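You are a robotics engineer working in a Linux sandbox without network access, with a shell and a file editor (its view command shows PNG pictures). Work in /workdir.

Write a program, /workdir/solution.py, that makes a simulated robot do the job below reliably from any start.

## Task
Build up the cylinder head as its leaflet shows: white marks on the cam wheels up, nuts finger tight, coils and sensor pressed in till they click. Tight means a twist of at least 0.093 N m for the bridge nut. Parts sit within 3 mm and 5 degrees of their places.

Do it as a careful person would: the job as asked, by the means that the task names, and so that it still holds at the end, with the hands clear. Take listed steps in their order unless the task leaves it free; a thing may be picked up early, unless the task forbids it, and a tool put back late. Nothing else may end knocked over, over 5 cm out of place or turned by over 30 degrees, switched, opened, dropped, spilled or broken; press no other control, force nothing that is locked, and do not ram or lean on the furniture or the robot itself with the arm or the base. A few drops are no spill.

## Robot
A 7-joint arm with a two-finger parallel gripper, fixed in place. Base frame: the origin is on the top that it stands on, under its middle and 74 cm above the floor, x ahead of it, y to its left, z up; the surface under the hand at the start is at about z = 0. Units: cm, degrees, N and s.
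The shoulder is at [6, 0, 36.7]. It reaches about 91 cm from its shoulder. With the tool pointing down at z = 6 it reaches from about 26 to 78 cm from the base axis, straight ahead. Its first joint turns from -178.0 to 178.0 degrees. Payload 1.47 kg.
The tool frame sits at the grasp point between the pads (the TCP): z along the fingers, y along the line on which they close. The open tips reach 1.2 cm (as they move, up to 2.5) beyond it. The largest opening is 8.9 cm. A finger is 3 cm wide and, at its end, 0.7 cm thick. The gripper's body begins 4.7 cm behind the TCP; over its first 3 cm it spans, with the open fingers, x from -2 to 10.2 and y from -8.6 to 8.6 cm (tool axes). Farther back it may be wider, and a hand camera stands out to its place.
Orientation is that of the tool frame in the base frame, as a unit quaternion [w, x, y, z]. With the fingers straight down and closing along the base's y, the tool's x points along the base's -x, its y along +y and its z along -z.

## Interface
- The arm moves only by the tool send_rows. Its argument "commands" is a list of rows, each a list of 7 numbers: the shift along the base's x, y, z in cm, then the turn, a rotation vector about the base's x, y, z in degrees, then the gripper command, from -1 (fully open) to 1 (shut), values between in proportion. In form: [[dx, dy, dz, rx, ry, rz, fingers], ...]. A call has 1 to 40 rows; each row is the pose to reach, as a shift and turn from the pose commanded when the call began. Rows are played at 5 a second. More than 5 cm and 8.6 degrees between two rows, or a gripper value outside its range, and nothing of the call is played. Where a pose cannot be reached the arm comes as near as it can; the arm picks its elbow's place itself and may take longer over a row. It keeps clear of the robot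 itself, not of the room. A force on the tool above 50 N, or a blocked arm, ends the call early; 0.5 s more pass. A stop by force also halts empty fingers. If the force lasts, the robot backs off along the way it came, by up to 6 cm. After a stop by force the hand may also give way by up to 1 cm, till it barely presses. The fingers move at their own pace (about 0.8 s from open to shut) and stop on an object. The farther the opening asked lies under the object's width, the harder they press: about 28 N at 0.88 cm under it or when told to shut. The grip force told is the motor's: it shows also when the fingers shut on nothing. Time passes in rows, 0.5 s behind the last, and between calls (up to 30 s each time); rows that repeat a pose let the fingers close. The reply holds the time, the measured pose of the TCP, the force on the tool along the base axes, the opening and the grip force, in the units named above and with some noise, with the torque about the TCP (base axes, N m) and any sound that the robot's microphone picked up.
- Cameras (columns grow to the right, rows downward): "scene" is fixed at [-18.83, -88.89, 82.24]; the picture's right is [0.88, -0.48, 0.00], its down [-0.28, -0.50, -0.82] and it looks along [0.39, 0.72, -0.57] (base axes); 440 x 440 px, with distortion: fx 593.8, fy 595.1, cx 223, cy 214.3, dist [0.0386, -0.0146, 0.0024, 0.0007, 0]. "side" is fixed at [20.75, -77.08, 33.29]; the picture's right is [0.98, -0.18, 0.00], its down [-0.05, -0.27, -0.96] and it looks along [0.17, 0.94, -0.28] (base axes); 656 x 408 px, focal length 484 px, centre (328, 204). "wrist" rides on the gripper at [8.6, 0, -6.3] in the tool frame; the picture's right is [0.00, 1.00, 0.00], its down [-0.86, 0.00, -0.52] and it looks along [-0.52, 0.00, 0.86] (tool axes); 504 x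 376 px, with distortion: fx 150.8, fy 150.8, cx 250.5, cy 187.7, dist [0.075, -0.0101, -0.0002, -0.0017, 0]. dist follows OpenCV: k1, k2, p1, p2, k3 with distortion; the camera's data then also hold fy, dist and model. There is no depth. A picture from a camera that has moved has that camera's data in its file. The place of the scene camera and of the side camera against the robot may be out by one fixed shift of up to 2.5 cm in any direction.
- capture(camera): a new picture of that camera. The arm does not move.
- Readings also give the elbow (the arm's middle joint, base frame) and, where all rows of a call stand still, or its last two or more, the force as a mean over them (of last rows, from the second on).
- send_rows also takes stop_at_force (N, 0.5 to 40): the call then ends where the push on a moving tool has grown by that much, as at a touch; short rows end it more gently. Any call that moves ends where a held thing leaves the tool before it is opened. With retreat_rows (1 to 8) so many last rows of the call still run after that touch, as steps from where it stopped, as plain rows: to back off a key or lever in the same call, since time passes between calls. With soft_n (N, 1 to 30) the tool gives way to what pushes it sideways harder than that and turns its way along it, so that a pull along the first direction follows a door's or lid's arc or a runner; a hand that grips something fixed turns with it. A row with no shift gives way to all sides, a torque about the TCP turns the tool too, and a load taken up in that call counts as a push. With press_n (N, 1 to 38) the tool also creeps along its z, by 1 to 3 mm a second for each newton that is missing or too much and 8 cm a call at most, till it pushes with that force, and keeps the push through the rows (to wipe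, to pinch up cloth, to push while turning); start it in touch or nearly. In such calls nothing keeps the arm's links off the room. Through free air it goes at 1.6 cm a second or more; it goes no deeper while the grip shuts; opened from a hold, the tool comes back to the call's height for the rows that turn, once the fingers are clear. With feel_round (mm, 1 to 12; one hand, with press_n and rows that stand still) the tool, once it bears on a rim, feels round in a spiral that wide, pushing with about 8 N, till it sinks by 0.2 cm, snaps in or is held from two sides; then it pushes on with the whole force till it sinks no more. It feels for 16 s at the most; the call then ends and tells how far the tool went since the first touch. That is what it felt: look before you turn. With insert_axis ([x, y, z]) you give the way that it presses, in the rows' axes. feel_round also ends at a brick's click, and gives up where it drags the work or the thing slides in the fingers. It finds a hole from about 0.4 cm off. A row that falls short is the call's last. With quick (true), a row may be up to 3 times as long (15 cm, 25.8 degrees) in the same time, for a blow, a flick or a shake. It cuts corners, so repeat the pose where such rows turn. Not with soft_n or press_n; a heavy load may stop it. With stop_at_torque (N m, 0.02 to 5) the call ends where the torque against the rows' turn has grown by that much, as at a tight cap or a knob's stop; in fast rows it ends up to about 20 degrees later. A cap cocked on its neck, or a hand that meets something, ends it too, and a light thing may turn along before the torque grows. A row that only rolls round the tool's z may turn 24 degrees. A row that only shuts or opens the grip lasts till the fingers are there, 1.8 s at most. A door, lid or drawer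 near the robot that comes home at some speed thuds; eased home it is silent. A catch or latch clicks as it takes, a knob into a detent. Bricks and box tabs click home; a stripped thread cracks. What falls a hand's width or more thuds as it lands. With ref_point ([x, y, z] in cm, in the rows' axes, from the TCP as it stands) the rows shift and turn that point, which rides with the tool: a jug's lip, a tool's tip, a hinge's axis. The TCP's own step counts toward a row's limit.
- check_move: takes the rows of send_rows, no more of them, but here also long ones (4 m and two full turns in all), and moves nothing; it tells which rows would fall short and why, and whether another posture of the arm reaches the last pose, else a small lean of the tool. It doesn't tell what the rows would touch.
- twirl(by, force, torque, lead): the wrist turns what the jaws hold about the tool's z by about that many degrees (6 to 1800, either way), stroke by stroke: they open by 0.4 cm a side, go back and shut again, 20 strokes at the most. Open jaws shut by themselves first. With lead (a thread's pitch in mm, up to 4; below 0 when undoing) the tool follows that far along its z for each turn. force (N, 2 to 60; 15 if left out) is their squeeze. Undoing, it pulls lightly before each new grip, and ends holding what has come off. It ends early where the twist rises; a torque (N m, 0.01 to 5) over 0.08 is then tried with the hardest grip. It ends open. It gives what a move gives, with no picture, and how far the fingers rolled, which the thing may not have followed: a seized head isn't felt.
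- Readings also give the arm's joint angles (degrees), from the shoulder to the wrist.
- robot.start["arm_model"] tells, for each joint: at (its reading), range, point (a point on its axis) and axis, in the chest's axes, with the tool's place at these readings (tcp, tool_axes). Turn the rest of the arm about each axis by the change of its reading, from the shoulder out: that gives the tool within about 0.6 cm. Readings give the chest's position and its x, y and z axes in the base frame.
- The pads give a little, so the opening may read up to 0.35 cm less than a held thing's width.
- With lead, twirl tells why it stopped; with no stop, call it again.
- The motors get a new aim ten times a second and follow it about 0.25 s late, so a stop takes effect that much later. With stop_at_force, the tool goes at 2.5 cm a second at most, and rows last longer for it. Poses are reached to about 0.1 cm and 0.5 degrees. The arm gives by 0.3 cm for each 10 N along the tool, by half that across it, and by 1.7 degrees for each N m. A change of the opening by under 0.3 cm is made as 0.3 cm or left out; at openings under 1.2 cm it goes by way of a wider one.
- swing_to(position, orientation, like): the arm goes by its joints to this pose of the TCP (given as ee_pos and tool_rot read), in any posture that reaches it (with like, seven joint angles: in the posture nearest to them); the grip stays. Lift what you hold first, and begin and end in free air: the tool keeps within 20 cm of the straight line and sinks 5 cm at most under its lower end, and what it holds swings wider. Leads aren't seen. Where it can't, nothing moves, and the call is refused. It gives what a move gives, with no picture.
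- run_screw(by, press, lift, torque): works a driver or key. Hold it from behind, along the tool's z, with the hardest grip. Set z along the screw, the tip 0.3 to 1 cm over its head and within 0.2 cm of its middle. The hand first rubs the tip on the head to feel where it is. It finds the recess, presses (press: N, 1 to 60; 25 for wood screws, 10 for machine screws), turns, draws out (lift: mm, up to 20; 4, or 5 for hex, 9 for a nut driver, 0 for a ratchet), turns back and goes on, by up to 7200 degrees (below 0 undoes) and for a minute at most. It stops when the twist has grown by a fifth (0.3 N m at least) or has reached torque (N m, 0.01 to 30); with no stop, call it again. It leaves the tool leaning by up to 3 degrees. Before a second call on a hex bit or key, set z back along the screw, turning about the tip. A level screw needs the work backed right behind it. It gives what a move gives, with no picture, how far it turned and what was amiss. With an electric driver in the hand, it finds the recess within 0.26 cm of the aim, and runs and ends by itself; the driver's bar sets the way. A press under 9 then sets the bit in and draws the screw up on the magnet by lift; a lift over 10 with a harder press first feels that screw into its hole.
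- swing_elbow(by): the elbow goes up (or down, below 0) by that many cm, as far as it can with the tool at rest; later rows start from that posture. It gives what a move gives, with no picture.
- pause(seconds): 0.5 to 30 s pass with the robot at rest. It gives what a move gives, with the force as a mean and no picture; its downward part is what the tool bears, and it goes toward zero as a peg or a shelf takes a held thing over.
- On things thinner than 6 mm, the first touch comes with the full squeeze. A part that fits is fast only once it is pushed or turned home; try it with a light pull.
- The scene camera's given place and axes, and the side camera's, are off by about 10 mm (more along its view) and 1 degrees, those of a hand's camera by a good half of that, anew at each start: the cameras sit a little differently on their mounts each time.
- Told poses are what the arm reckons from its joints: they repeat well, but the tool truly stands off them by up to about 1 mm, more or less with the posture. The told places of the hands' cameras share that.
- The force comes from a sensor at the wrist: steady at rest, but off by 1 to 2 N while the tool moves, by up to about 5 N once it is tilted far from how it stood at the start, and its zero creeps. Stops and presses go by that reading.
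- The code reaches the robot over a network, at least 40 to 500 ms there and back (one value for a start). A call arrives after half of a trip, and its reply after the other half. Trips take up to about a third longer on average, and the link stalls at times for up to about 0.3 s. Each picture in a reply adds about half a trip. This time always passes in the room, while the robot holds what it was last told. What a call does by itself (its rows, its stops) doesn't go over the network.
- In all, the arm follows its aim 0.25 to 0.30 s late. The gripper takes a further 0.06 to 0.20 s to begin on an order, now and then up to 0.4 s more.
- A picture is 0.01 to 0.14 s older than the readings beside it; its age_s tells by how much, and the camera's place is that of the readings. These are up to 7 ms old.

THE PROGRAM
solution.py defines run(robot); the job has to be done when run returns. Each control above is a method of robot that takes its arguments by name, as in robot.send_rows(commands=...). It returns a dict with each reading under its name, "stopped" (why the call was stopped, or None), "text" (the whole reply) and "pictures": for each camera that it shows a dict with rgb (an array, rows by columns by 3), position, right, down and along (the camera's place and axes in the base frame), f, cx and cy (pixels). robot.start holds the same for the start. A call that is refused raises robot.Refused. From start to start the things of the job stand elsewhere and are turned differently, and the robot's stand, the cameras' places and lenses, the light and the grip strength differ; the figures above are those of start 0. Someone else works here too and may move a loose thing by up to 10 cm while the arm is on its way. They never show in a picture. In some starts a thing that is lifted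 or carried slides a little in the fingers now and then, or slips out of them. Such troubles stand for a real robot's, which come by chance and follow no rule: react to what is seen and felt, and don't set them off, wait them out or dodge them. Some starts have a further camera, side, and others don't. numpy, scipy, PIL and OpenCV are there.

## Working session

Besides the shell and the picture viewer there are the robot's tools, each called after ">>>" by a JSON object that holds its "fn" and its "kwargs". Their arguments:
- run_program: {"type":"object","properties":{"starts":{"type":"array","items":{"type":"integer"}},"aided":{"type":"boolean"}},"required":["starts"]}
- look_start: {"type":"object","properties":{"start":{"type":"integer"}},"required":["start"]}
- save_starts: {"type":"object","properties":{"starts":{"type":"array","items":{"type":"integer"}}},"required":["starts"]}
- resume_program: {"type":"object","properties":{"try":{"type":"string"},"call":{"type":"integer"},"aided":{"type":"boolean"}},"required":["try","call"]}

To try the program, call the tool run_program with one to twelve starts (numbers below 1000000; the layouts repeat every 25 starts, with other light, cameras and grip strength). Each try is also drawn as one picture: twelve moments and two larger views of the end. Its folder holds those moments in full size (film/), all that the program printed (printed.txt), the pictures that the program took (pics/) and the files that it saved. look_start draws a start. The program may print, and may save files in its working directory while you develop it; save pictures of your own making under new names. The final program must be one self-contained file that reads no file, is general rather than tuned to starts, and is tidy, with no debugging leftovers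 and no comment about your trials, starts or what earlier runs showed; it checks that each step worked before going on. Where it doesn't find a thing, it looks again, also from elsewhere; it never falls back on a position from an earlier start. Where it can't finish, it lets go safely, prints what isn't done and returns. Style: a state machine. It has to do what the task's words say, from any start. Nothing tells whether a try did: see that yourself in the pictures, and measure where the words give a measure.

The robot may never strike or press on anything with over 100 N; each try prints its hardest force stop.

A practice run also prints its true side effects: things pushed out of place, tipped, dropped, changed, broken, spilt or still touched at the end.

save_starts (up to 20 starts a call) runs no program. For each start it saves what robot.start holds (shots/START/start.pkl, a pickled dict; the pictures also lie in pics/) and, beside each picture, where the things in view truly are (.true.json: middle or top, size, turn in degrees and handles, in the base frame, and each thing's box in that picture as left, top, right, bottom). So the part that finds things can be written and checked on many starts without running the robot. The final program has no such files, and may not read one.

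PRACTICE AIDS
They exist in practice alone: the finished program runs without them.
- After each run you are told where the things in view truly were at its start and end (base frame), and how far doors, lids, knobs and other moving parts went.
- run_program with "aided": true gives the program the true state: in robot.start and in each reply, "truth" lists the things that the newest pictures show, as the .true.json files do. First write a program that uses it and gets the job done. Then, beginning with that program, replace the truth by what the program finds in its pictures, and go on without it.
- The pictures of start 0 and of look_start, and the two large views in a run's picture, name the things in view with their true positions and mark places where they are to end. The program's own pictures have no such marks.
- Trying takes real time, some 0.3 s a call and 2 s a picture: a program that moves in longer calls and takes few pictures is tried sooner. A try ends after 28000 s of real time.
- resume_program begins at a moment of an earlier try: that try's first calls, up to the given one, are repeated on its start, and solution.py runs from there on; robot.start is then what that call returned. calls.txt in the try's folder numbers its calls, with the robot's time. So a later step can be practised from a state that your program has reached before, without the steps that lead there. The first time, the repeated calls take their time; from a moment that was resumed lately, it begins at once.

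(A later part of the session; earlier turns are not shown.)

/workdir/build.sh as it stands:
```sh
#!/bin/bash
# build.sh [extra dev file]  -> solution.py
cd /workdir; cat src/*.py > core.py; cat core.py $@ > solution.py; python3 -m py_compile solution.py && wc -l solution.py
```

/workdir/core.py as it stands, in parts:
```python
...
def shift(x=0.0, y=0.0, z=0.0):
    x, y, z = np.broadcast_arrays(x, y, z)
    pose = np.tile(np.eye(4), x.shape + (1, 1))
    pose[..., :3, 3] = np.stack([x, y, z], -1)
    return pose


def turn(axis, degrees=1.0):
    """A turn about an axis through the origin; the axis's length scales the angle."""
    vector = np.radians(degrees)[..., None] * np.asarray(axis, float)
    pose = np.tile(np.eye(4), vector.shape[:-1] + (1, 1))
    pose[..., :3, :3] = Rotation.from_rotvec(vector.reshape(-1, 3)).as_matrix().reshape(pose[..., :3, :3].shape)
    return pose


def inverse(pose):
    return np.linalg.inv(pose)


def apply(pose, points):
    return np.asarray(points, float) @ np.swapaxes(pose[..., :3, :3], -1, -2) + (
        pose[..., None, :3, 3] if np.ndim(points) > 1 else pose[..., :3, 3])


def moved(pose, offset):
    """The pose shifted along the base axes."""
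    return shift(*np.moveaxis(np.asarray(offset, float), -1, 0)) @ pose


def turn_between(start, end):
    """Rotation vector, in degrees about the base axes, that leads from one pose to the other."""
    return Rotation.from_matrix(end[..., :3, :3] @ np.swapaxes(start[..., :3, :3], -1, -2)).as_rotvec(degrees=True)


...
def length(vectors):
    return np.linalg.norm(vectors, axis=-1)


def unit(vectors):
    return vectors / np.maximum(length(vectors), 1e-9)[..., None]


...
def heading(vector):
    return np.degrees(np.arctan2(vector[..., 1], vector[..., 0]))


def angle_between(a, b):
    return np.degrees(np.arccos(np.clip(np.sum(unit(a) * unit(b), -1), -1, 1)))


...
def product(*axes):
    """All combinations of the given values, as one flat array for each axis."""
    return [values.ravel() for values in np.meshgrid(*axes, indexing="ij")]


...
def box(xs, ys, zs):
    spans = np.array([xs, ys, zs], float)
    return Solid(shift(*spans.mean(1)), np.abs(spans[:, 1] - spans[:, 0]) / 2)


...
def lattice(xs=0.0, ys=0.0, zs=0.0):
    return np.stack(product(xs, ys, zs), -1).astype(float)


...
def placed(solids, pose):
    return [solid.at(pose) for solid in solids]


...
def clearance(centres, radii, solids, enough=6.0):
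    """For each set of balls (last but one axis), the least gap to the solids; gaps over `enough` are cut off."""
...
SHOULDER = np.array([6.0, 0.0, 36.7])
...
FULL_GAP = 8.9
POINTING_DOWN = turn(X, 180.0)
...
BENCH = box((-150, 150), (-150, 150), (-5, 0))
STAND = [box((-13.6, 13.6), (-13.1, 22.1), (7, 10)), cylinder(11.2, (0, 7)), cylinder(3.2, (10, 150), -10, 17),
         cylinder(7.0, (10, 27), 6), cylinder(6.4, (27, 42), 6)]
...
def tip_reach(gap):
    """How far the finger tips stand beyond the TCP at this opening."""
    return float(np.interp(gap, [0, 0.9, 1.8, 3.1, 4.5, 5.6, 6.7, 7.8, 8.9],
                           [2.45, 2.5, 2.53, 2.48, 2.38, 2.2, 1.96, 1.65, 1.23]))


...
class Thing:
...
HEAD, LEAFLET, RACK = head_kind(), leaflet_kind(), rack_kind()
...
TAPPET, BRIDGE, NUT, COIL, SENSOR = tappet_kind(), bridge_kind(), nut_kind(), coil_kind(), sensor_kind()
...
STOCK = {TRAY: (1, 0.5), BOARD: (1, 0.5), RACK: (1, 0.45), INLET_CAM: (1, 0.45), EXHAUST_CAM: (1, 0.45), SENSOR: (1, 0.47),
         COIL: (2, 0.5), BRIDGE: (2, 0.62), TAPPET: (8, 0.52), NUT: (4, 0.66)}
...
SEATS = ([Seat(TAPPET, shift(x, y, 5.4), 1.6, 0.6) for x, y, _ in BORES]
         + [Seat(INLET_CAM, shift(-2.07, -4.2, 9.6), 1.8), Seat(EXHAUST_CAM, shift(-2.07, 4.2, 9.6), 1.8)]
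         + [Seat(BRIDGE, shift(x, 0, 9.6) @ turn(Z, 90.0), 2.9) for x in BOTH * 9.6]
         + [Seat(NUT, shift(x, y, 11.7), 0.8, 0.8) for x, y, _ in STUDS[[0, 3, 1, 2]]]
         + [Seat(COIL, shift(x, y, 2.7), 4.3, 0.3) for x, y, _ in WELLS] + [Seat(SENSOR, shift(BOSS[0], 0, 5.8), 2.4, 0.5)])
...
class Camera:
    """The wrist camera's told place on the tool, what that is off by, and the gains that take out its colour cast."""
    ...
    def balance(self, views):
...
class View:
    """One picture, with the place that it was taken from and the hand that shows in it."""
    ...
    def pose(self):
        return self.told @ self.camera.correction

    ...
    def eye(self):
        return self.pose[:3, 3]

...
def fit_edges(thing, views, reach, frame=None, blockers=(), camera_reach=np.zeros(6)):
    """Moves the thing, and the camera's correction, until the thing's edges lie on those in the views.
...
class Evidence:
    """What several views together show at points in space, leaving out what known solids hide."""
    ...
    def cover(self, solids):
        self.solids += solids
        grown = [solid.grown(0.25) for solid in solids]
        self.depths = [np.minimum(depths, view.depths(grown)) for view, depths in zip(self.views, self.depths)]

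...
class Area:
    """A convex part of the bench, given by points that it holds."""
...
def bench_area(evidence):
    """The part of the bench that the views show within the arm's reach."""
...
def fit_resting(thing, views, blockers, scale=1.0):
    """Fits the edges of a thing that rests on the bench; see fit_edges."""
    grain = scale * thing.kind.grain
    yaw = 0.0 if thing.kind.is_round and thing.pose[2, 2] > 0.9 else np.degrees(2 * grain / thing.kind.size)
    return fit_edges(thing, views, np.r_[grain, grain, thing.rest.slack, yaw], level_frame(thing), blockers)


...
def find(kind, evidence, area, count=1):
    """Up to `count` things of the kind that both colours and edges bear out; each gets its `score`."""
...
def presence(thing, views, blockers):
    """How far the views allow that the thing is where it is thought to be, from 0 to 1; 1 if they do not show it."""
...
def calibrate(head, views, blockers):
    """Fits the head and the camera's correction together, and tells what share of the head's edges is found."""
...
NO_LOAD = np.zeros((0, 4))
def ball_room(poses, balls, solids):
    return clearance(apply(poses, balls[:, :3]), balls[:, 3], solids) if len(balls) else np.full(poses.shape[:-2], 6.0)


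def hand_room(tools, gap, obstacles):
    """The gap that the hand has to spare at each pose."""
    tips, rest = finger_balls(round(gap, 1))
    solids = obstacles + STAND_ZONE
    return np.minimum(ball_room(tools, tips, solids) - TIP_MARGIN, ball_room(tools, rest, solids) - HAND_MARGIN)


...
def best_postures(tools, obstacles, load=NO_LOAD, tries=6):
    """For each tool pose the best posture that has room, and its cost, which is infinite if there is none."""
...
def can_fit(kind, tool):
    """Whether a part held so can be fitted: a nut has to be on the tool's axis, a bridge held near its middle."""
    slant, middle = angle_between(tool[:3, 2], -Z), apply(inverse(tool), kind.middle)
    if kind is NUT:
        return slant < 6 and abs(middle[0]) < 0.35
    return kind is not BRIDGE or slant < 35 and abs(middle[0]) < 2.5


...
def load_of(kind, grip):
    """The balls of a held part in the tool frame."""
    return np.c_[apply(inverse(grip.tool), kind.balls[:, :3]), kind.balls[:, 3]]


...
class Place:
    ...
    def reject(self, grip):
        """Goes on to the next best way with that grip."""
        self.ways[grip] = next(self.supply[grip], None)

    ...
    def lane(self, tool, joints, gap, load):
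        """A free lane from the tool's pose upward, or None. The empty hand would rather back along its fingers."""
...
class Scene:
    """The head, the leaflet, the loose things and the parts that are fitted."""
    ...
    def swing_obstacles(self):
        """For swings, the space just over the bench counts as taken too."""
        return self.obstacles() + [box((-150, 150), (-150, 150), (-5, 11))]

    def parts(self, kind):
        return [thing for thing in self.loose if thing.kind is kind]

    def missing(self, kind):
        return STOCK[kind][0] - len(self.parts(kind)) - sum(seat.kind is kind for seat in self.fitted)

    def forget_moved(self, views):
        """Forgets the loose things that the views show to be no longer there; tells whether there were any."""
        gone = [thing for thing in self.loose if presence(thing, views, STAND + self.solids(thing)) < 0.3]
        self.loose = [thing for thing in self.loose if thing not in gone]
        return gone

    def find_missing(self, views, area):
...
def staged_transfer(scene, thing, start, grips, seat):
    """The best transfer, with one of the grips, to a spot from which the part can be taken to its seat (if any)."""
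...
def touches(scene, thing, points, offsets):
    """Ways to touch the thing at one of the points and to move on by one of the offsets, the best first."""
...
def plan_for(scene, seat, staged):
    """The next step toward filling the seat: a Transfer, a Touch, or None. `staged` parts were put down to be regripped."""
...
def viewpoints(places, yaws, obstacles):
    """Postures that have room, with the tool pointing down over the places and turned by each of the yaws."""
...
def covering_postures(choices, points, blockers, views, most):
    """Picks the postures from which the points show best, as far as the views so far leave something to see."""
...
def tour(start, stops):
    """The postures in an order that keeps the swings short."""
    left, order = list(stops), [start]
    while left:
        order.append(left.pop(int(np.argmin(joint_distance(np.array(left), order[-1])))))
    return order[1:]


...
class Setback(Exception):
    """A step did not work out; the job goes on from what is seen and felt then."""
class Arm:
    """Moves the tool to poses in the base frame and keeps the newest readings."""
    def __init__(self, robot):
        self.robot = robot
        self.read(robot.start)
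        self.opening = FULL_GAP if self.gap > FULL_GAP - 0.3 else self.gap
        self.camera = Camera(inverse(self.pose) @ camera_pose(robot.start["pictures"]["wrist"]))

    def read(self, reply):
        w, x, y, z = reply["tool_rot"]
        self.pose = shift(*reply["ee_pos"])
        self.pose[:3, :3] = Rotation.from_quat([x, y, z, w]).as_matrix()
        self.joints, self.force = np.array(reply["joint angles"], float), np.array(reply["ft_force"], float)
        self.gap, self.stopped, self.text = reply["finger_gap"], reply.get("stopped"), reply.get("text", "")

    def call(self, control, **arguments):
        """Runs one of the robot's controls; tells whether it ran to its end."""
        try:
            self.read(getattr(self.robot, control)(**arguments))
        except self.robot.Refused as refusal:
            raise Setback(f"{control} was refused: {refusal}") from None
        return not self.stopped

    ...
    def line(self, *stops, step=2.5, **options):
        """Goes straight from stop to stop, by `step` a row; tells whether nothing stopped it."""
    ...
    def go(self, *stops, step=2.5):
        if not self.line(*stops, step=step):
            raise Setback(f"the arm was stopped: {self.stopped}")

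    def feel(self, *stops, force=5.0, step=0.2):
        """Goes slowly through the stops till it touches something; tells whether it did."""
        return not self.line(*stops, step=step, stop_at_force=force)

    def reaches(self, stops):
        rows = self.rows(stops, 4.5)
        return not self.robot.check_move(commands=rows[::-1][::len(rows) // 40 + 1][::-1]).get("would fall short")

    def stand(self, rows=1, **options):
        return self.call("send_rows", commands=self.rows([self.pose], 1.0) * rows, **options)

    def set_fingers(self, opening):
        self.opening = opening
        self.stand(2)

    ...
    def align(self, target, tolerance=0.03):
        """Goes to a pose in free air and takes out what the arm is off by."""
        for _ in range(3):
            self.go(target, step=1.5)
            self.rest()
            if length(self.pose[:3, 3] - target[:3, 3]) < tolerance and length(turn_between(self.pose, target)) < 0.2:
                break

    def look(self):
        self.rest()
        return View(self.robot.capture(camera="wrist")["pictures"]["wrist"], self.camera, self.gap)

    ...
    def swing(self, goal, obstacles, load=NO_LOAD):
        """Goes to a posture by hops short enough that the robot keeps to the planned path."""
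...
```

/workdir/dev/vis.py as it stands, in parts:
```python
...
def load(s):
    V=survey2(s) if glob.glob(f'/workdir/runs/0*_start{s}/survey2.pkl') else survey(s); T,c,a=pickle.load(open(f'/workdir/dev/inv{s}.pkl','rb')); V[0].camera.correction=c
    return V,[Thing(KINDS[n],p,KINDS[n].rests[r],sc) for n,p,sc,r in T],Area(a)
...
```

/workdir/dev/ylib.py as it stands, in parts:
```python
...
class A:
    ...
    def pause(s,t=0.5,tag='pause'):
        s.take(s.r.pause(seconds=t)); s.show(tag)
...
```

```bash
cd /workdir && cat > src/80_job.py <<'E'


# ---------------------------------------------------------------------------------------------------------
# The job
# ---------------------------------------------------------------------------------------------------------

NUT_TORQUE, NUT_PITCH = 0.125, 1.25
TRIES_PER_SEAT = 12


class State(Enum):
    SURVEY = auto()      # find the head and everything else, and measure the camera's mounting
    CHOOSE = auto()      # decide on the next step
    SEARCH = auto()      # look for things that are not where they were
    DRAG = auto()        # draw a part out to where it can be gripped
    PICK = auto()        # grip a part and lift it
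    CARRY = auto()       # take it over its seat or over a free spot
    SET_DOWN = auto()    # put it on the bench to grip it anew
    INSERT = auto()      # lower it into its seat
    TIGHTEN = auto()     # run a nut down and tighten it
    PRESS = auto()       # press a part home with the finger tips
    CHECK = auto()       # see that the part sits as it should
    RECOVER = auto()     # get clear after a setback
    FINISH = auto()      # clear the hand and report
    DONE = auto()


class Job:
    def __init__(self, robot):
        self.arm, self.scene = Arm(robot), None
        self.seat = self.plan = self.way = self.grip = self.lost_at = None
        self.staged, self.setbacks, self.misfits, self.search_views = [], 0, 0, []

    def run(self, state=State.SURVEY):
        while state is not State.DONE:
            log_state(self, state)
            try:
                state = getattr(self, state.name.lower())()
            except Setback as setback:
                print(f"{state.name.lower()}: {setback}")
                self.setbacks += 1
                state = State.RECOVER if self.setbacks <= TRIES_PER_SEAT else State.FINISH

    # ----- looking round -----

    def visit(self, stops, obstacles):
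        views = []
        for joints in tour(self.arm.joints, stops):
            try:
                self.arm.swing(joints, obstacles)
            except Setback:
                if self.arm.stopped:
                    raise
                continue
            views.append(self.arm.look())
        return views

    def look_over(self, area, known, most):
        """New views of an area of the bench, chosen to add most to the known ones."""
        blockers, points = STAND + self.scene.solids(*self.scene.loose), area.spots(3.5) + 1.5 * Z
        points = points[(clearance(points[:, None], 0.0, blockers) > 0) & (length(points - SHOULDER * X) < 88)]
        azimuth, radius = product(np.arange(-135.0, 136, 15), [30.0, 42, 54, 64])
        places = apply(turn(Z, azimuth) @ shift(radius, 0, 22), 0 * X) + SHOULDER * X
        places = places[length(places[:, None, :2] - points[:, :2]).min(1) < 16]
        obstacles = self.scene.swing_obstacles() + [box((-150, 150), (-150, 150), (-5, 15))]
        choices = viewpoints(places, np.arange(0, 360, 60), obstacles)
        return self.visit(covering_postures(choices, points, blockers, known, most), obstacles)

    def look_at_head(self):
        obstacles, stops = self.scene.obstacles() + [box((-150, 150), (-150, 150), (-5, 14.5))], []
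        for yaw, side, height in zip(np.arange(0.0, 360, 45), [6, 6, -6, -6] * 2, [18.5, 24] * 4):
            places = apply(shift(*self.scene.head.pose[:3, 3]) @ turn(Z, yaw), lattice([-5, -9, -1], [side, 0, -side], height))
            stops += list(viewpoints(places, [yaw], obstacles)[:1])
        return self.visit(stops, obstacles)

    def survey(self):
        arm, unknown = self.arm, [box((-150, 150), (-150, 150), (-5, 28))]
        arm.go(moved(arm.pose, max(35 - arm.pose[2, 3], 0) * Z))
        azimuths = np.arange(-105.0, 106, 30) + 10 * self.setbacks
        tools = moved(turn(Z, azimuths) @ shift(43, 0, 34) @ turn(Z, -90.0 + 60 * self.setbacks) @ POINTING_DOWN, SHOULDER * X)
        joints, costs = best_postures(tools, unknown)
        views = self.visit(sorted(joints[np.isfinite(costs)], key=lambda q: q[0] + q[2]), unknown)
        arm.camera.balance(views)
        evidence = Evidence(views, list(STAND))
        area = bench_area(evidence)
        leaflets = find(LEAFLET, evidence, area)
        evidence.cover([solid for leaflet in leaflets for solid in leaflet.solids])
        heads = find(HEAD, evidence, area)
        if not heads or not leaflets:
            raise Setback("the head or its leaflet was not found")
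        scene = self.scene = Scene(heads[0], leaflets[0], area)
        views += self.look_at_head()
        blockers = STAND + scene.leaflet.solids
        scene.head = (find(HEAD, Evidence(views, list(blockers)), Area([scene.head.middle], 12)) or heads)[0]
        share = calibrate(scene.head, views, blockers)
        log("head", share, scene.head.pose[:2, 3], heading(scene.head.pose[:3, 0]), arm.camera.correction[:3, 3], turn_between(np.eye(4), arm.camera.correction))
        if share < 0.45:
            self.scene = None
            raise Setback("the head could not be measured")
        fit_resting(scene.leaflet, views, STAND + scene.head.solids)
        scene.area = bench_area(Evidence(views, STAND + scene.solids()))
        views += self.look_over(scene.area, views, 10)
        scene.find_missing(views, scene.area)
        log_scene(self, views)
        self.search_views = views
        return State.CHOOSE

    def search(self):
        scene, spots = self.scene, self.scene.area.spots(2.0)
        near = spots[length(spots - self.lost_at * [1, 1, 0]) < 17] if self.lost_at is not None else spots[:0]
        area = Area(near, 1.0) if len(near) > 8 else scene.area
        self.arm.set_fingers(FULL_GAP)
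        if area is scene.area:
            self.setbacks += 3
            views = self.look_over(area, self.search_views, 14)
            self.search_views = self.search_views + views
        else:
            views = self.look_over(area, [], 5)
        self.lost_at = None
        scene.forget_moved(views)
        scene.find_missing(views, area)
        log_scene(self, views)
        return State.CHOOSE if self.setbacks <= TRIES_PER_SEAT else State.FINISH

    def confirm(self, thing, views):
        """Measures a part that is about to be touched, and sees that the things round it are still there."""
        scene = self.scene
        solids = STAND + scene.solids(thing)
        log_before = thing.middle
        edges = fit_resting(thing, views, solids, 1.2) or 0.0
        log("  confirm", edges, presence(thing, views[-1:], solids), thing.middle, thing.middle - log_before)
        if edges < 0.3 or presence(thing, views[-1:], solids) < 0.5:
            scene.loose.remove(thing)
            self.lost_at = thing.middle
            raise Setback(f"the {thing.kind.name} is not where it was")
        for other in scene.forget_moved(views[-1:], thing):
            self.lost_at = other.middle
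            raise Setback(f"the {other.kind.name} is not where it was")

    # ----- deciding -----

    def choose(self):
        self.seat = next((seat for seat in SEATS if seat not in self.scene.fitted), None)
        if self.seat is None:
            return State.FINISH
        if self.lost_at is not None or not self.scene.parts(self.seat.kind):
            return State.SEARCH
        self.plan = plan_for(self.scene, self.seat, self.staged)
        if self.plan is None:
            thing = self.scene.parts(self.seat.kind)[0]
            self.scene.loose.remove(thing)
            self.lost_at, self.setbacks = thing.middle, self.setbacks + 2
            raise Setback(f"no way was found to take the {thing.kind.name} to its seat")
        log_plan(self)
        return State.PICK if isinstance(self.plan, Transfer) else State.DRAG

    # ----- handling parts -----

    def arrive(self, lane, tool, load=NO_LOAD):
        """Swings to the top of a lane; tells whether the arm can go down it to the tool pose."""
        self.arm.swing(lane.joints, self.scene.swing_obstacles(), load)
        return self.arm.reaches([*lane.stops[::-1], tool])

    def approach(self, thing, lane, tool):
        """Goes down the lane to just short of a part; returns the tool pose that suits where the part is seen to be."""
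        held_as, views = inverse(thing.pose) @ tool, [self.arm.look()]
        self.confirm(thing, views)
        tool, planned = thing.pose @ held_as, tool
        if length(tool[:3, 3] - planned[:3, 3]) > 1.0:
            raise Setback(f"the {thing.kind.name} lies differently")
        self.arm.descend(*lane.stops[-2::-1], moved(tool, 3.0 * unit(lane.stops[0][:3, 3] - planned[:3, 3])))
        views.append(self.arm.look())
        self.confirm(thing, views)
        return thing.pose @ held_as

    def drag(self):
        arm, touch = self.arm, self.plan
        arm.set_fingers(0.0)
        if not self.arrive(touch.lane, touch.tool):
            raise Setback(f"the {touch.thing.kind.name} is out of reach")
        tool = self.approach(touch.thing, touch.lane, touch.tool)
        arm.descend(tool)
        if not arm.feel(moved(tool, -1.0 * Z), force=3, step=0.1):
            raise Setback(f"the {touch.thing.kind.name} was not felt")
        log("  touch", arm.pose[:3, 3] - tool[:3, 3], arm.force)
        arm.line(moved(arm.pose, touch.offset), step=0.3, press_n=6, insert_axis=[0, 0, -1])
        log("  dragged", arm.pose[:3, 3] - tool[:3, 3], arm.force, arm.stopped)
        arm.trail = touch.way_out.stops[::-1]
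        arm.retreat()
        self.scene.loose.remove(touch.thing)
        self.lost_at, self.setbacks = touch.thing.middle, self.setbacks + 1
        return State.SEARCH

    def pick(self):
        arm, plan, thing = self.arm, self.plan, self.plan.thing
        plan.grip.cost += 0.5
        while True:
            way = plan.start.way(plan.grip)
            if way is None:
                raise Setback(f"the {thing.kind.name} is out of reach")
            arm.set_fingers(way.opening)
            if self.arrive(way.empty, way.tool):
                break
            plan.start.reject(plan.grip)
        tool = self.approach(thing, way.empty, way.tool)
        tool = moved(tool, max(0.1 - hand_room(tool, way.opening, [BENCH]), 0) * Z)
        arm.align(moved(tool, arm.pose[:3, 3] - way.tool[:3, 3] - 1.0 * unit(arm.pose[:3, 3] - way.tool[:3, 3])))
        if arm.feel(tool, force=4, step=0.25):
            if length(arm.pose[:3, 3] - tool[:3, 3]) > 0.35:
                raise Setback(f"the fingers met something beside the {thing.kind.name}")
            arm.go(moved(arm.pose, 0.12 * Z))
        arm.set_fingers(0.0)
        log("  shut", arm.gap, plan.grip.width, arm.pose[:3, 3] - tool[:3, 3], arm.force)
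        if abs(arm.gap + 0.05 - plan.grip.width) > 0.4:
            arm.set_fingers(way.opening)
            self.scene.loose.remove(thing)
            self.lost_at = thing.middle
            raise Setback(f"the fingers did not shut on the {thing.kind.name}")
        plan.grip.cost -= 0.5
        self.grip = replace(plan.grip, tool=inverse(way.part @ inverse(plan.start.pose) @ thing.pose @ inverse(plan.start.pose) @ plan.start.pose) @ arm.pose)
        self.grip = replace(plan.grip, tool=inverse(thing.pose @ inverse(plan.start.pose) @ way.part) @ arm.pose)
        self.scene.loose.remove(thing)
        self.misfits, carried_by = 0, arm.pose[:3, 3] - way.tool[:3, 3]
        log_hand(self, arm.look(), "ref")
        arm.trail = [moved(stop, carried_by * [1, 1, 0]) for stop in way.loaded.stops[::-1]]
        arm.retreat()
        return State.CARRY

    def measure_grip(self, view):
        """Brings the held part's pose in the fingers up to date."""
        kind = self.plan.thing.kind
        if self.arm.gap < self.grip.width - 0.8:
            raise Setback(f"the {kind.name} slipped out")
        held = Thing(kind, view.tool @ inverse(self.grip.tool))
        frame = view.tool @ shift(z=tip_reach(self.grip.width) - 0.8)
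        log_hand(self, view, "now")
        edges = fit_edges(held, [view], [0.4, 0.08, 0.4, 1.0, 4.0, 0.5], frame) or 0.0
        if edges > 0.3:
            self.grip = replace(self.grip, tool=inverse(held.pose) @ view.tool)

    def carry(self):
        arm, plan, thing = self.arm, self.plan, self.plan.thing
        self.measure_grip(arm.look())
        error = inverse(plan.grip.tool) @ self.grip.tool
        if length(error[:3, 3]) > 0.4 or length(turn_between(np.eye(4), error)) > 5:
            plan.grip = replace(self.grip, fits=can_fit(thing.kind, self.grip.tool))
        for _ in range(6):
            if not plan.end.way(plan.grip) or not plan.staging and (not plan.grip.fits or self.misfits > 2):
                thing.pose = arm.pose @ inverse(self.grip.tool)
                detour = staged_transfer(self.scene, thing, None, [plan.grip], None)
                if detour is None:
                    break
                plan.end, plan.staging = detour.end, True
            self.way = plan.end.way(plan.grip)
            if self.arrive(self.way.loaded, self.way.tool, load_of(thing.kind, self.grip)):
                return State.SET_DOWN if plan.staging else State.INSERT
            plan.end.reject(plan.grip)
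        raise Setback(f"no place was found for the {thing.kind.name}")

    def let_go(self):
        """Opens the fingers and leaves by the empty hand's lane."""
        arm = self.arm
        self.plan.thing.pose, self.grip = arm.pose @ inverse(self.grip.tool), None
        off = (arm.pose[:3, 3] - self.way.tool[:3, 3]) * [1, 1, 0]
        arm.trail = [moved(stop, off) for stop in self.way.empty.stops[::-1]]
        arm.set_fingers(self.way.opening)

    def set_down(self):
        arm, way, thing = self.arm, self.way, self.plan.thing
        arm.descend(*[moved(stop, 1.0 * Z) for stop in way.loaded.stops[-2::-1]])
        self.measure_grip(arm.look())
        goal = way.part @ self.grip.tool
        goal = moved(goal, max(-0.3 - hand_room(goal, way.opening, [BENCH]), 0) * Z)
        if arm.feel(moved(goal, 0.8 * Z), moved(goal, -0.4 * Z), force=3, step=0.12) and arm.pose[2, 3] > goal[2, 3] + 0.9:
            self.plan.end.ways[self.plan.grip], self.lost_at = None, way.part[:3, 3]
            raise Setback("the spot for setting the part down is taken")
        log("  down", arm.pose[:3, 3] - goal[:3, 3], arm.stopped)
        self.let_go()
        thing.pose, thing.rest = way.part, thing.kind.rests[0]
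        self.scene.loose.append(thing)
        self.staged.append(thing)
        self.setbacks += 1
        arm.retreat()
        return State.CHOOSE

    def insert(self):
        arm, way, seat, scene = self.arm, self.way, self.seat, self.scene
        self.misfits += 1
        arm.descend(*way.loaded.stops[-2::-1])
        view = arm.look()
        self.measure_grip(view)
        head, held = Thing(HEAD, scene.head.pose), placed(seat.kind.solids, view.tool @ inverse(self.grip.tool))
        edges = fit_edges(head, [view], [0.25, 0.25, 0, 0, 0, 0.3], shift(*way.part[:3, 3]), STAND + scene.solids(scene.head) + held)
        correction = head.pose @ inverse(scene.head.pose) if (edges or 0.0) > 0.3 else np.eye(4)
        goal = correction @ way.part @ self.grip.tool
        log("  head", edges, (correction @ way.part - way.part)[:2, 3], heading(correction[:3, 0]))
        arm.align(moved(goal, (seat.entry - seat.release + 0.5) * Z))

        def height():
            return arm.pose[2, 3] - goal[2, 3]

        touched = arm.feel(moved(goal, (0.0 if seat.kind is TAPPET else -0.5) * Z), force=4, step=0.15)
        log("  lowered", touched, height(), arm.force, arm.gap)
        for options in ({}, {"feel_round": 5}):
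            if height() > 0.35 and arm.gap > self.grip.width - 0.8:
                arm.stand(6, press_n=8, insert_axis=[0, 0, -1], **options)
                log("  pressed", options, height(), arm.pose[:2, 3] - goal[:2, 3], arm.force, arm.stopped)
        if height() > 0.35 or arm.gap < self.grip.width - 0.8 or not touched and seat.kind is not TAPPET:
            arm.trail.append(moved(arm.pose, 2.0 * Z))
            raise Setback(f"the {seat.kind.name} did not go in")
        if seat.kind is NUT:
            return State.TIGHTEN
        self.let_go()
        self.plan.thing.pose = scene.head.pose @ seat.pose
        scene.fitted[seat] = self.plan.thing
        arm.retreat()
        return State.PRESS if seat.kind in (COIL, SENSOR) else State.CHECK

    def tighten(self):
        arm, start = self.arm, self.arm.pose
        for _ in range(8):
            arm.call("twirl", by=720, lead=NUT_PITCH, torque=NUT_TORQUE)
            log("  twirl", arm.pose[:3, 3] - start[:3, 3], arm.joints, arm.gap, arm.text[arm.text.find("mean force"):].replace("\n", " "))
            if arm.stopped:
                break
        tight = "twist" in (arm.stopped or "")
        self.let_go()
        self.plan.thing.pose = self.scene.head.pose @ self.seat.pose
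        self.scene.fitted[self.seat] = self.plan.thing
        arm.retreat()
        if not tight:
            raise Setback("the nut did not get tight")
        return State.CHECK

    def press(self):
        arm, thing = self.arm, self.scene.fitted[self.seat]
        top = apply(thing.pose, (max(solid.pose[2, 3] + solid.half[2] for solid in thing.kind.solids) + self.seat.release) * Z)
        arm.set_fingers(0.0)
        for touch in itertools.islice(touches(self.scene, thing, top[None], [0 * X]), 5):
            if self.arrive(touch.lane, touch.tool):
                break
        else:
            raise Setback(f"the {thing.kind.name} is out of reach")
        arm.descend(*touch.lane.stops[-2::-1], moved(touch.tool, 0.8 * Z))
        arm.feel(moved(touch.tool, -1.5 * Z), force=3, step=0.1)
        log("  top", arm.pose[2, 3] - touch.tool[2, 3], arm.force)
        for force in (18, 32, None):
            arm.line(moved(arm.pose, -2.2 * Z), step=0.1, **({"stop_at_force": force} if force else {}))
            log("  push", force, arm.pose[:3, 3] - touch.tool[:3, 3], arm.force, arm.text[arm.text.find("chest axes"):].split("\n")[1:])
            if "snap" in arm.text:
                break
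        arm.retreat()
        return State.CHECK

    def check(self):
        scene, thing = self.scene, self.scene.fitted[self.seat]
        seen, view = Thing(thing.kind, thing.pose), self.arm.look()
        edges = fit_edges(seen, [view], [0.1, 0.1, 0.6, 0, 0, 0], None, STAND + scene.solids(thing))
        log("  check", edges, seen.middle - thing.middle)
        self.setbacks, self.staged = 0, []
        return State.CHOOSE

    def recover(self):
        arm = self.arm
        if self.grip and arm.gap < self.grip.width - 0.8:
            self.grip, self.lost_at = None, arm.pose[:3, 3]
        arm.retreat()
        return State.SURVEY if self.scene is None else State.CARRY if self.grip else State.CHOOSE

    def finish(self):
        left = [seat.kind.name for seat in SEATS if not self.scene or seat not in self.scene.fitted]
        print("Not fitted: " + ", ".join(left) if left else "The cylinder head is built up.")
        return State.DONE


def run(robot):
    Job(robot).run()
E
python3 - <<'E'
p='/workdir/src/80_job.py'; s=open(p).read()
import re
s=re.sub(r"        self.grip = replace\(plan.grip, tool=inverse\(way.part @ inverse\(plan.start.pose\).*\n","",s)
open(p,'w').write(s)
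p='/workdir/src/70_arm.py'; s=open(p).read()
s=s.replace('''        self.robot = robot
''','''        self.robot, self.trail = robot, []
''')
s=s.replace('''    def reaches(self, stops):''','''    def descend(self, *stops):
        """Goes through the stops with care, and keeps the way back."""
        for stop in stops:
            self.trail.append(self.pose)
            if self.feel(stop, force=8, step=0.5):
                raise Setback(f"the hand was stopped on its way down: {self.stopped}")

    def retreat(self):
        """Goes back up the way that was kept."""
        while self.trail:
            self.go(self.trail[-1], step=0.8 if length(self.trail[-1][:3, 3] - self.pose[:3, 3]) < 5 else 2.0)
            self.trail.pop()

    def reaches(self, stops):''')
s=s.replace('''        self.opening = opening
        self.stand(2)''','''        if opening != self.opening:
            self.opening = opening
            self.stand(2)''')
open(p,'w').write(s)
p='/workdir/src/63_scene.py'; s=open(p).read()
s=s.replace('''    def forget_moved(self, views):
        """Forgets the loose things that the views show to be no longer there; tells whether there were any."""
        gone = [thing for thing in self.loose if presence(thing, views, STAND + self.solids(thing)) < 0.3]
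''','''    def forget_moved(self, views, beside=None):
        """Forgets, and returns, the loose things (beside a given one) that the views show to be no longer there."""
        near = [thing for thing in self.loose if not beside or ball_room(beside.pose, beside.kind.balls, thing.solids) < 6]
        gone = [thing for thing in near if presence(thing, views, STAND + self.solids(thing)) < 0.3]
''')
open(p,'w').write(s)
E
cat > dev/log.py <<'E'


import pickle, time, os, copy
def fmt(a):
    if isinstance(a,np.ndarray): return '['+' '.join(f'{x:.2f}' if abs(x)<20 else f'{x:.1f}' for x in a.ravel())+']'
    return f'{a:.2f}' if isinstance(a,(float,np.floating)) else str(a)
def log(*a): print(*map(fmt,a),flush=True)
class Counting:
    def __init__(s,robot): s.r=robot; s.n=0; s.t=0; s.pics=0; s.Refused=robot.Refused; s.start=robot.start; s.last=robot.start
    def __getattr__(s,name):
        def f(**kw):
            s.n+=1; r=getattr(s.r,name)(**kw); s.t=r.get('time_s',s.t)
            if 'ee_pos' in r: s.last=r
            if 'heard' in r.get('text',''): print('   ',[l for l in r['text'].split('\n') if 'heard' in l],name)
            if name=='check_move' and r.get('would fall short'): print('    check_move:',r['text'][:260].replace('\n',' '))
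            return r
        return f
def pack(v): return dict(rgb=v.rgb,told=v.told,focal=v.focal,centre=v.centre,lens=v.lens,gap=v.gap)
_init=View.__init__
def _view(s,picture,camera,gap): _init(s,picture,camera,gap); s.gap=gap
View.__init__=_view
def things_of(sc): 
    f=lambda t:(t.kind.name,t.pose,t.score,t.kind.rests.index(t.rest) if t.rest else 0)
    return dict(head=f(sc.head),leaflet=f(sc.leaflet),loose=[f(t) for t in sc.loose],fitted={SEATS.index(s):f(t) for s,t in sc.fitted.items()},area=sc.area.hull.points[sc.area.hull.vertices])
def snapshot(job,**more):
    c=job.arm.camera; return dict(scene=things_of(job.scene),mount=c.mount,correction=c.correction,gains=c.gains,opening=job.arm.opening,**more)
def log_state(job,state):
    r=job.arm.robot; print(f'{state.name} #{r.n} t{r.t:.0f} cpu{time.process_time():.0f}',flush=True)
    if state is State.CHOOSE: pickle.dump(snapshot(job,lost=job.lost_at),open(f'state{r.n}.pkl','wb'))
def log_scene(job,views):
    sc=job.scene; print('  scene',len(views),' '.join(f"{k.name[:3]}:{min([t.score for t in sc.parts(k)]+[1]):.2f}"+(f'(-{sc.missing(k)})' if sc.missing(k) else '') for k in STOCK))
    pickle.dump(snapshot(job,views=[pack(v) for v in views]),open(f'views{job.arm.robot.n}.pkl','wb'))
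def log_plan(job):
    p=job.plan; lean=lambda T:round(angle_between(T[:3,2],-Z))
    if isinstance(p,Touch): log('  plan drag',p.thing.kind.name,p.thing.middle,p.offset,lean(p.tool)); return
    log('  plan',SEATS.index(job.seat),p.thing.kind.name,p.thing.middle,'STAGE' if p.staging else '',p.cost,'w',p.grip.width,'lean',lean(p.start.way(p.grip).tool),lean(p.end.way(p.grip).tool))
def log_hand(job,view,tag):
    kind=job.plan.thing.kind; frame=view.tool@shift(z=tip_reach(job.grip.width)-0.8); out=[]; prior=view.tool@inverse(job.grip.tool)
    for reach in ([0.4,0.08,0,0,0,0],[0.4,0.08,0.4,1,4,.5]):
        h=Thing(kind,prior); e=fit_edges(h,[view],reach,frame); d=inverse(frame)@h.pose@inverse(prior)@frame
        out+=[e,d[:3,3]]+([turn_between(np.eye(4),d)] if reach[2] else [])
    log('  hand',tag,*out)
    pickle.dump(snapshot(job,view=pack(view),kind=kind.name,grip=job.grip.tool,width=job.grip.width),open(f'hand{job.arm.robot.n}.pkl','wb'))
ALL={k.name:k for k in (HEAD,LEAFLET,*STOCK)}
def restore(D):
    f=lambda n,p,sc,r:Thing(ALL[n],p,ALL[n].rests[r],sc); S=D['scene']; area=Area(S['area']); area.inset=1.0
    sc=Scene(f(*S['head']),f(*S['leaflet']),area); sc.loose=[f(*t) for t in S['loose']]; sc.fitted={SEATS[k]:f(*t) for k,t in S['fitted'].items()}
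    return sc,Camera(D['mount'],D['correction'],D['gains'])
RESUME=None
def run(robot):
    robot=Counting(robot)
    if RESUME is None: return Job(robot).run()
    D=pickle.load(open(RESUME,'rb')); robot.n=int(RESUME.split('state')[-1][:-4])
    robot.start=dict(robot.r.pause(seconds=.5)); robot.start['pictures']=robot.r.capture(camera='wrist')['pictures']; robot.n+=2
    job=Job(robot); job.scene,job.arm.camera=restore(D); job.arm.opening=D['opening']; job.lost_at=D['lost']
    job.run(State.CHOOSE)
E
./build.sh dev/log.py; cp core.py /tmp/core_check.py; python3 -m pyflakes core.py 2>/dev/null | grep -v log | head
```

```text
2143 solution.py
```

>>> {"fn": "run_program", "kwargs": {"starts": [0]}}

```text
start 0: the program ran to its end; ended at 2540 s after 1343 calls; force stops 0; side effects: none; picture: runs/016_start0/film.png
truly, at the start (base frame, cm): cylinder head middle [28.0, 18.3, 6.3], turned -90.0 degrees; bucket tappet middle [42.9, 1.4, 1.3], turned 63.0 degrees; bucket tappet middle [27.8, -31.1, 1.3], turned 45.0 degrees; bucket tappet middle [21.5, -22.0, 2.3], turned 42.0 degrees; bucket tappet middle [34.5, -15.9, 1.3], turned -17.0 degrees; bucket tappet middle [33.8, -4.0, 1.3], turned -166.0 degrees; bucket tappet middle [29.0, 1.7, 1.3], turned 43.0 degrees; bucket tappet middle [22.1, -32.4, 1.3], turned -42.0 degrees; bucket tappet middle [56.7, -5.3, 1.3], turned 19.0 degrees; inlet camshaft middle [30.6, 57.1, 4.0], turned -81.0 degrees; exhaust camshaft middle [39.6, 58.6, 4.0], turned -81.0 degrees; bearing bridge middle [16.1, 50.4, 1.1], turned 133.0 degrees; bearing bridge middle [15.5, 38.2, 1.1], turned -67.0 degrees; bridge nut middle [44.3, 19.4, 0.7], turned -124.0 degrees; bridge nut middle [50.5, -16.6,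 0.7], turned -129.0 degrees; bridge nut middle [51.7, -6.0, 0.7], turned -33.0 degrees
truly, at the end (base frame, cm): cylinder head middle [28.0, 18.3, 6.3], turned -90.0 degrees; bucket tappet middle [32.2, 26.1, 6.7], turned 18.0 degrees; bucket tappet middle [23.8, 26.1, 6.7], turned -157.0 degrees; bucket tappet middle [23.8, 13.9, 6.7], turned -173.0 degrees; bucket tappet middle [23.8, 17.7, 6.7], turned 139.0 degrees; bucket tappet middle [32.1, 17.7, 6.7], turned -55.0 degrees; bucket tappet middle [32.1, 13.9, 6.7], turned -138.0 degrees; bucket tappet middle [23.8, 22.3, 6.7], turned 107.0 degrees; bucket tappet middle [32.2, 22.3, 6.7], turned -178.0 degrees; inlet camshaft middle [23.8, 22.0, 9.6], turned -90.0 degrees; exhaust camshaft middle [32.2, 22.0, 9.6], turned -90.0 degrees; bearing bridge middle [28.0, 10.5, 10.7], turned 91.0 degrees; bearing bridge middle [27.9, 29.5, 10.7], turned -90.0 degrees; bridge nut middle [21.4, 29.5, 12.4], turned -173.0 degrees; bridge nut middle [50.5, -16.6, 0.7], turned -129.0 degrees; bridge nut middle [34.6, 10.5, 12.4], turned 37.0 degrees
CHOOSE #1124 t2194 cpu56
  plan 15 nut [50.5 -16.60 0.45]  6.52 w 1.40 lean 0 0
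PICK #1124 t2194 cpu57
  confirm 0.72 1.00 [50.6 -16.60 0.45] [0.01 -0.00 0.00]
pick: the coil board is not where it was
RECOVER #1130 t2202 cpu57
CHOOSE #1130 t2202 cpu57
SEARCH #1130 t2202 cpu57
  scene 3 tap:0.83 coi:0.89 cam:0.66 inl:1.00 exh:1.00 sen:0.76 coi:0.65 bri:1.00 tap:1.00 nut:0.88
CHOOSE #1173 t2275 cpu58
  plan 15 nut [50.6 -16.60 0.45]  6.17 w 1.40 lean 0 0
PICK #1173 t2275 cpu58
  confirm 0.81 1.00 [50.6 -16.39 0.45] [0.07 0.21 0.00]
pick: the coil is not where it was
RECOVER #1178 t2281 cpu58
CHOOSE #1178 t2281 cpu58
SEARCH #1178 t2281 cpu58
  scene 5 tap:0.83 coi:0.89 cam:0.66 inl:1.00 exh:1.00 sen:0.76 coi:0.52 bri:1.00 tap:1.00 nut:0.88
CHOOSE #1195 t2307 cpu59
  plan 15 nut [50.6 -16.39 0.45]  6.98 w 1.40 lean 0 0
PICK #1195 t2307 cpu59
  confirm 0.74 1.00 [50.6 -16.70 0.45] [-0.04 -0.31 0.00]
pick: the coil is not where it was
RECOVER #1201 t2315 cpu59
CHOOSE #1201 t2315 cpu59
SEARCH #1201 t2315 cpu59
  scene 5 tap:0.83 coi:0.89 cam:0.66 inl:1.00 exh:1.00 sen:0.76 coi:0.53 bri:1.00 tap:1.00 nut:0.88
CHOOSE #1218 t2341 cpu60
  plan 15 nut [50.6 -16.70 0.45]  7.00 w 1.40 lean 0 0
PICK #1218 t2341 cpu60
  confirm 0.63 1.00 [50.5 -16.58 0.45] [-0.05 0.12 0.00]
pick: the coil is not where it was
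RECOVER #1224 t2349 cpu60
CHOOSE #1224 t2349 cpu60
SEARCH #1224 t2349 cpu60
  scene 5 tap:0.83 coi:0.89 cam:0.66 inl:1.00 exh:1.00 sen:0.76 coi:0.51 bri:1.00 tap:1.00 nut:0.88
CHOOSE #1241 t2374 cpu61
  plan 15 nut [50.5 -16.58 0.45]  7.54 w 1.40 lean 0 0
PICK #1241 t2374 cpu61
  confirm 0.82 1.00 [50.6 -16.54 0.45] [0.04 0.04 0.00]
pick: the coil board is not where it was
RECOVER #1247 t2382 cpu61
CHOOSE #1247 t2382 cpu61
SEARCH #1247 t2382 cpu61
  scene 3 tap:0.83 coi:0.88 cam:0.66 inl:1.00 exh:1.00 sen:0.76 coi:0.68 bri:1.00 tap:1.00 nut:0.88
CHOOSE #1290 t2455 cpu62
  plan 15 nut [50.6 -16.54 0.45]  7.59 w 1.40 lean 0 0
PICK #1290 t2455 cpu63
  confirm 0.64 1.00 [50.6 -16.58 0.45] [-0.00 -0.04 0.00]
pick: the coil board is not where it was
RECOVER #1295 t2461 cpu63
CHOOSE #1295 t2461 cpu63
SEARCH #1295 t2461 cpu63
  scene 3 tap:0.83 coi:0.88 cam:0.66 inl:1.00 exh:1.00 sen:0.76 coi:0.64 bri:1.00 tap:1.00 nut:0.88
CHOOSE #1338 t2534 cpu63
  plan 15 nut [50.6 -16.58 0.45]  7.67 w 1.40 lean 0 0
PICK #1338 t2534 cpu64
  confirm 0.85 1.00 [50.6 -16.58 0.45] [0.03 -0.01 0.00]
pick: the coil is not where it was
FINISH #1343 t2540 cpu64
Not fitted: nut, coil, coil, sensor
```

```bash
cd /workdir && sed -n 1,75p runs/016_start0/printed.txt | cut -c1-200
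```

```text
SURVEY #0 t0 cpu0
head 0.77 [28.0 19.99] -90.02 [0.00 0.02 -0.29] [-0.85 -0.20 -0.04]
  scene 26 tap:0.83 coi:0.81 cam:0.66 inl:0.76 exh:0.76 sen:0.76 coi:0.64 bri:0.85 tap:0.84 nut:0.85
CHOOSE #88 t135 cpu32
  plan 0 tappet [28.0 -31.2 1.30]  1.24 w 2.80 lean 0 0
PICK #88 t135 cpu32
  confirm 0.96 1.00 [28.0 -31.1 1.30] [0.01 0.07 0.00]
  confirm 0.80 1.00 [28.0 -31.1 1.30] [-0.02 -0.02 0.00]
  shut 2.81 2.80 [0.02 -0.03 -0.01] [0.70 0.20 0.20]
  hand ref 0.76 [-0.21 -0.01 -0.00] 0.80 [-0.07 0.00 -0.07] [0.08 -2.53 0.01]
CARRY #108 t193 cpu32
  hand now 0.87 [-0.19 -0.01 0.00] 0.87 [-0.13 -0.00 -0.01] [0.15 -2.18 0.01]
INSERT #113 t199 cpu32
  hand now 0.83 [-0.07 -0.01 0.00] 0.85 [-0.05 -0.01 0.01] [-0.03 1.54 -0.00]
  head 0.58 [0.07 -0.17] 0.05
  lowered False 0.06 [-2.10 1.00 0.40] 2.81
CHECK #127 t220 cpu32
  check 0.83 [0.01 -0.04 0.05]
CHOOSE #129 t221 cpu32
  plan 1 tappet [43.1 1.35 1.30]  1.23 w 2.80 lean 0 0
PICK #129 t221 cpu33
  confirm 0.97 1.00 [43.1 1.36 1.30] [0.00 0.01 0.00]
  confirm 0.97 1.00 [43.1 1.31 1.30] [0.01 -0.05 0.00]
  shut 2.81 2.80 [0.08 0.01 -0.08] [0.60 -0.10 0.40]
  hand ref 0.95 [-0.05 0.07 0.00] 0.97 [-0.13 0.07 0.07] [0.52 -1.35 0.00]
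CARRY #151 t254 cpu33
  hand now 0.89 [-0.07 0.06 0.00] 0.90 [-0.12 0.06 0.04] [0.30 -0.49 -0.00]
INSERT #155 t258 cpu33
  hand now 0.66 [0.02 0.01 -0.00] 0.66 [0.03 0.01 -0.02] [0.14 -0.31 -0.00]
  head 0.58 [-0.03 -0.20] -0.27
  lowered True 0.70 [0.50 -0.80 -0.80] 2.81
  pressed {} -0.15 [0.02 0.03] [-1.90 -3.30 8.50] None
CHECK #170 t282 cpu33
  check 0.87 [-0.05 -0.04 0.00]
CHOOSE #172 t284 cpu33
  plan 2 tappet [22.3 -32.4 1.30]  1.26 w 2.80 lean 0 0
PICK #172 t284 cpu33
  confirm 0.95 1.00 [22.3 -32.4 1.30] [0.01 0.05 0.00]
  confirm 0.89 1.00 [22.2 -32.4 1.30] [-0.04 0.01 0.00]
  shut 2.81 2.80 [-0.00 0.10 0.01] [0.90 -0.50 0.30]
  hand ref 0.83 [-0.18 -0.06 0.00] 0.87 [-0.19 -0.04 0.04] [0.07 -2.27 0.01]
CARRY #195 t319 cpu34
  hand now 0.89 [-0.17 -0.05 -0.00] 0.94 [-0.20 -0.04 0.06] [0.10 -2.05 0.02]
INSERT #200 t325 cpu34
  hand now 0.93 [-0.04 -0.01 0.00] 0.93 [0.02 -0.01 -0.05] [-0.08 1.47 0.00]
  head 0.61 [0.05 -0.09] 0.01
  lowered False 0.01 [-0.40 -3.20 0.50] 2.81
CHECK #214 t347 cpu34
  check 0.86 [0.01 -0.02 0.05]
CHOOSE #216 t348 cpu34
  plan 3 tappet [56.8 -5.30 1.30]  2.14 w 2.80 lean 15 15
PICK #216 t348 cpu34
  confirm 0.96 1.00 [56.8 -5.34 1.30] [-0.04 -0.04 0.00]
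  confirm 0.91 1.00 [56.8 -5.34 1.30] [0.01 0.00 0.00]
  shut 2.75 2.80 [-0.08 0.03 0.00] [1.10 -0.50 -0.20]
  hand ref 0.70 [-0.21 0.07 0.00] 0.72 [-0.30 0.06 0.07] [0.57 -0.75 -0.03]
CARRY #239 t383 cpu35
  hand now 0.64 [-0.27 0.06 0.00] 0.74 [-0.23 0.05 -0.05] [0.10 -1.82 0.01]
INSERT #244 t389 cpu35
  hand now 0.95 [-0.03 0.01 0.00] 0.96 [-0.07 0.02 0.05] [-0.17 1.32 0.01]
  head 0.57 [-0.06 -0.05] 0.12
  lowered True 0.89 [0.80 -0.70 -0.20] 2.75
  pressed {} -0.18 [-0.09 -0.04] [-2.40 -1.20 1.50] None
CHECK #259 t413 cpu35
  check 0.64 [-0.03 -0.03 -0.15]
CHOOSE #261 t414 cpu35
  plan 4 tappet [34.6 -16.01 1.30]  1.63 w 2.80 lean 0 0
PICK #261 t414 cpu36
  confirm 0.94 1.00 [34.7 -15.97 1.30] [0.04 0.04 0.00]
  confirm 0.83 1.00 [34.6 -15.95 1.30] [-0.03 0.02 0.00]
  shut 2.81 2.80 [0.01 0.00 0.05] [0.70 -0.40 0.00]
  hand ref 0.73 [-0.18 -0.03 -0.00] 0.80 [-0.22 -0.01 0.07] [0.37 -2.72 0.01]
CARRY #284 t450 cpu36
  hand now 0.72 [-0.17 -0.02 -0.00] 0.81 [-0.21 -0.02 0.07] [0.39 -2.75 0.00]
INSERT #289 t455 cpu36
```

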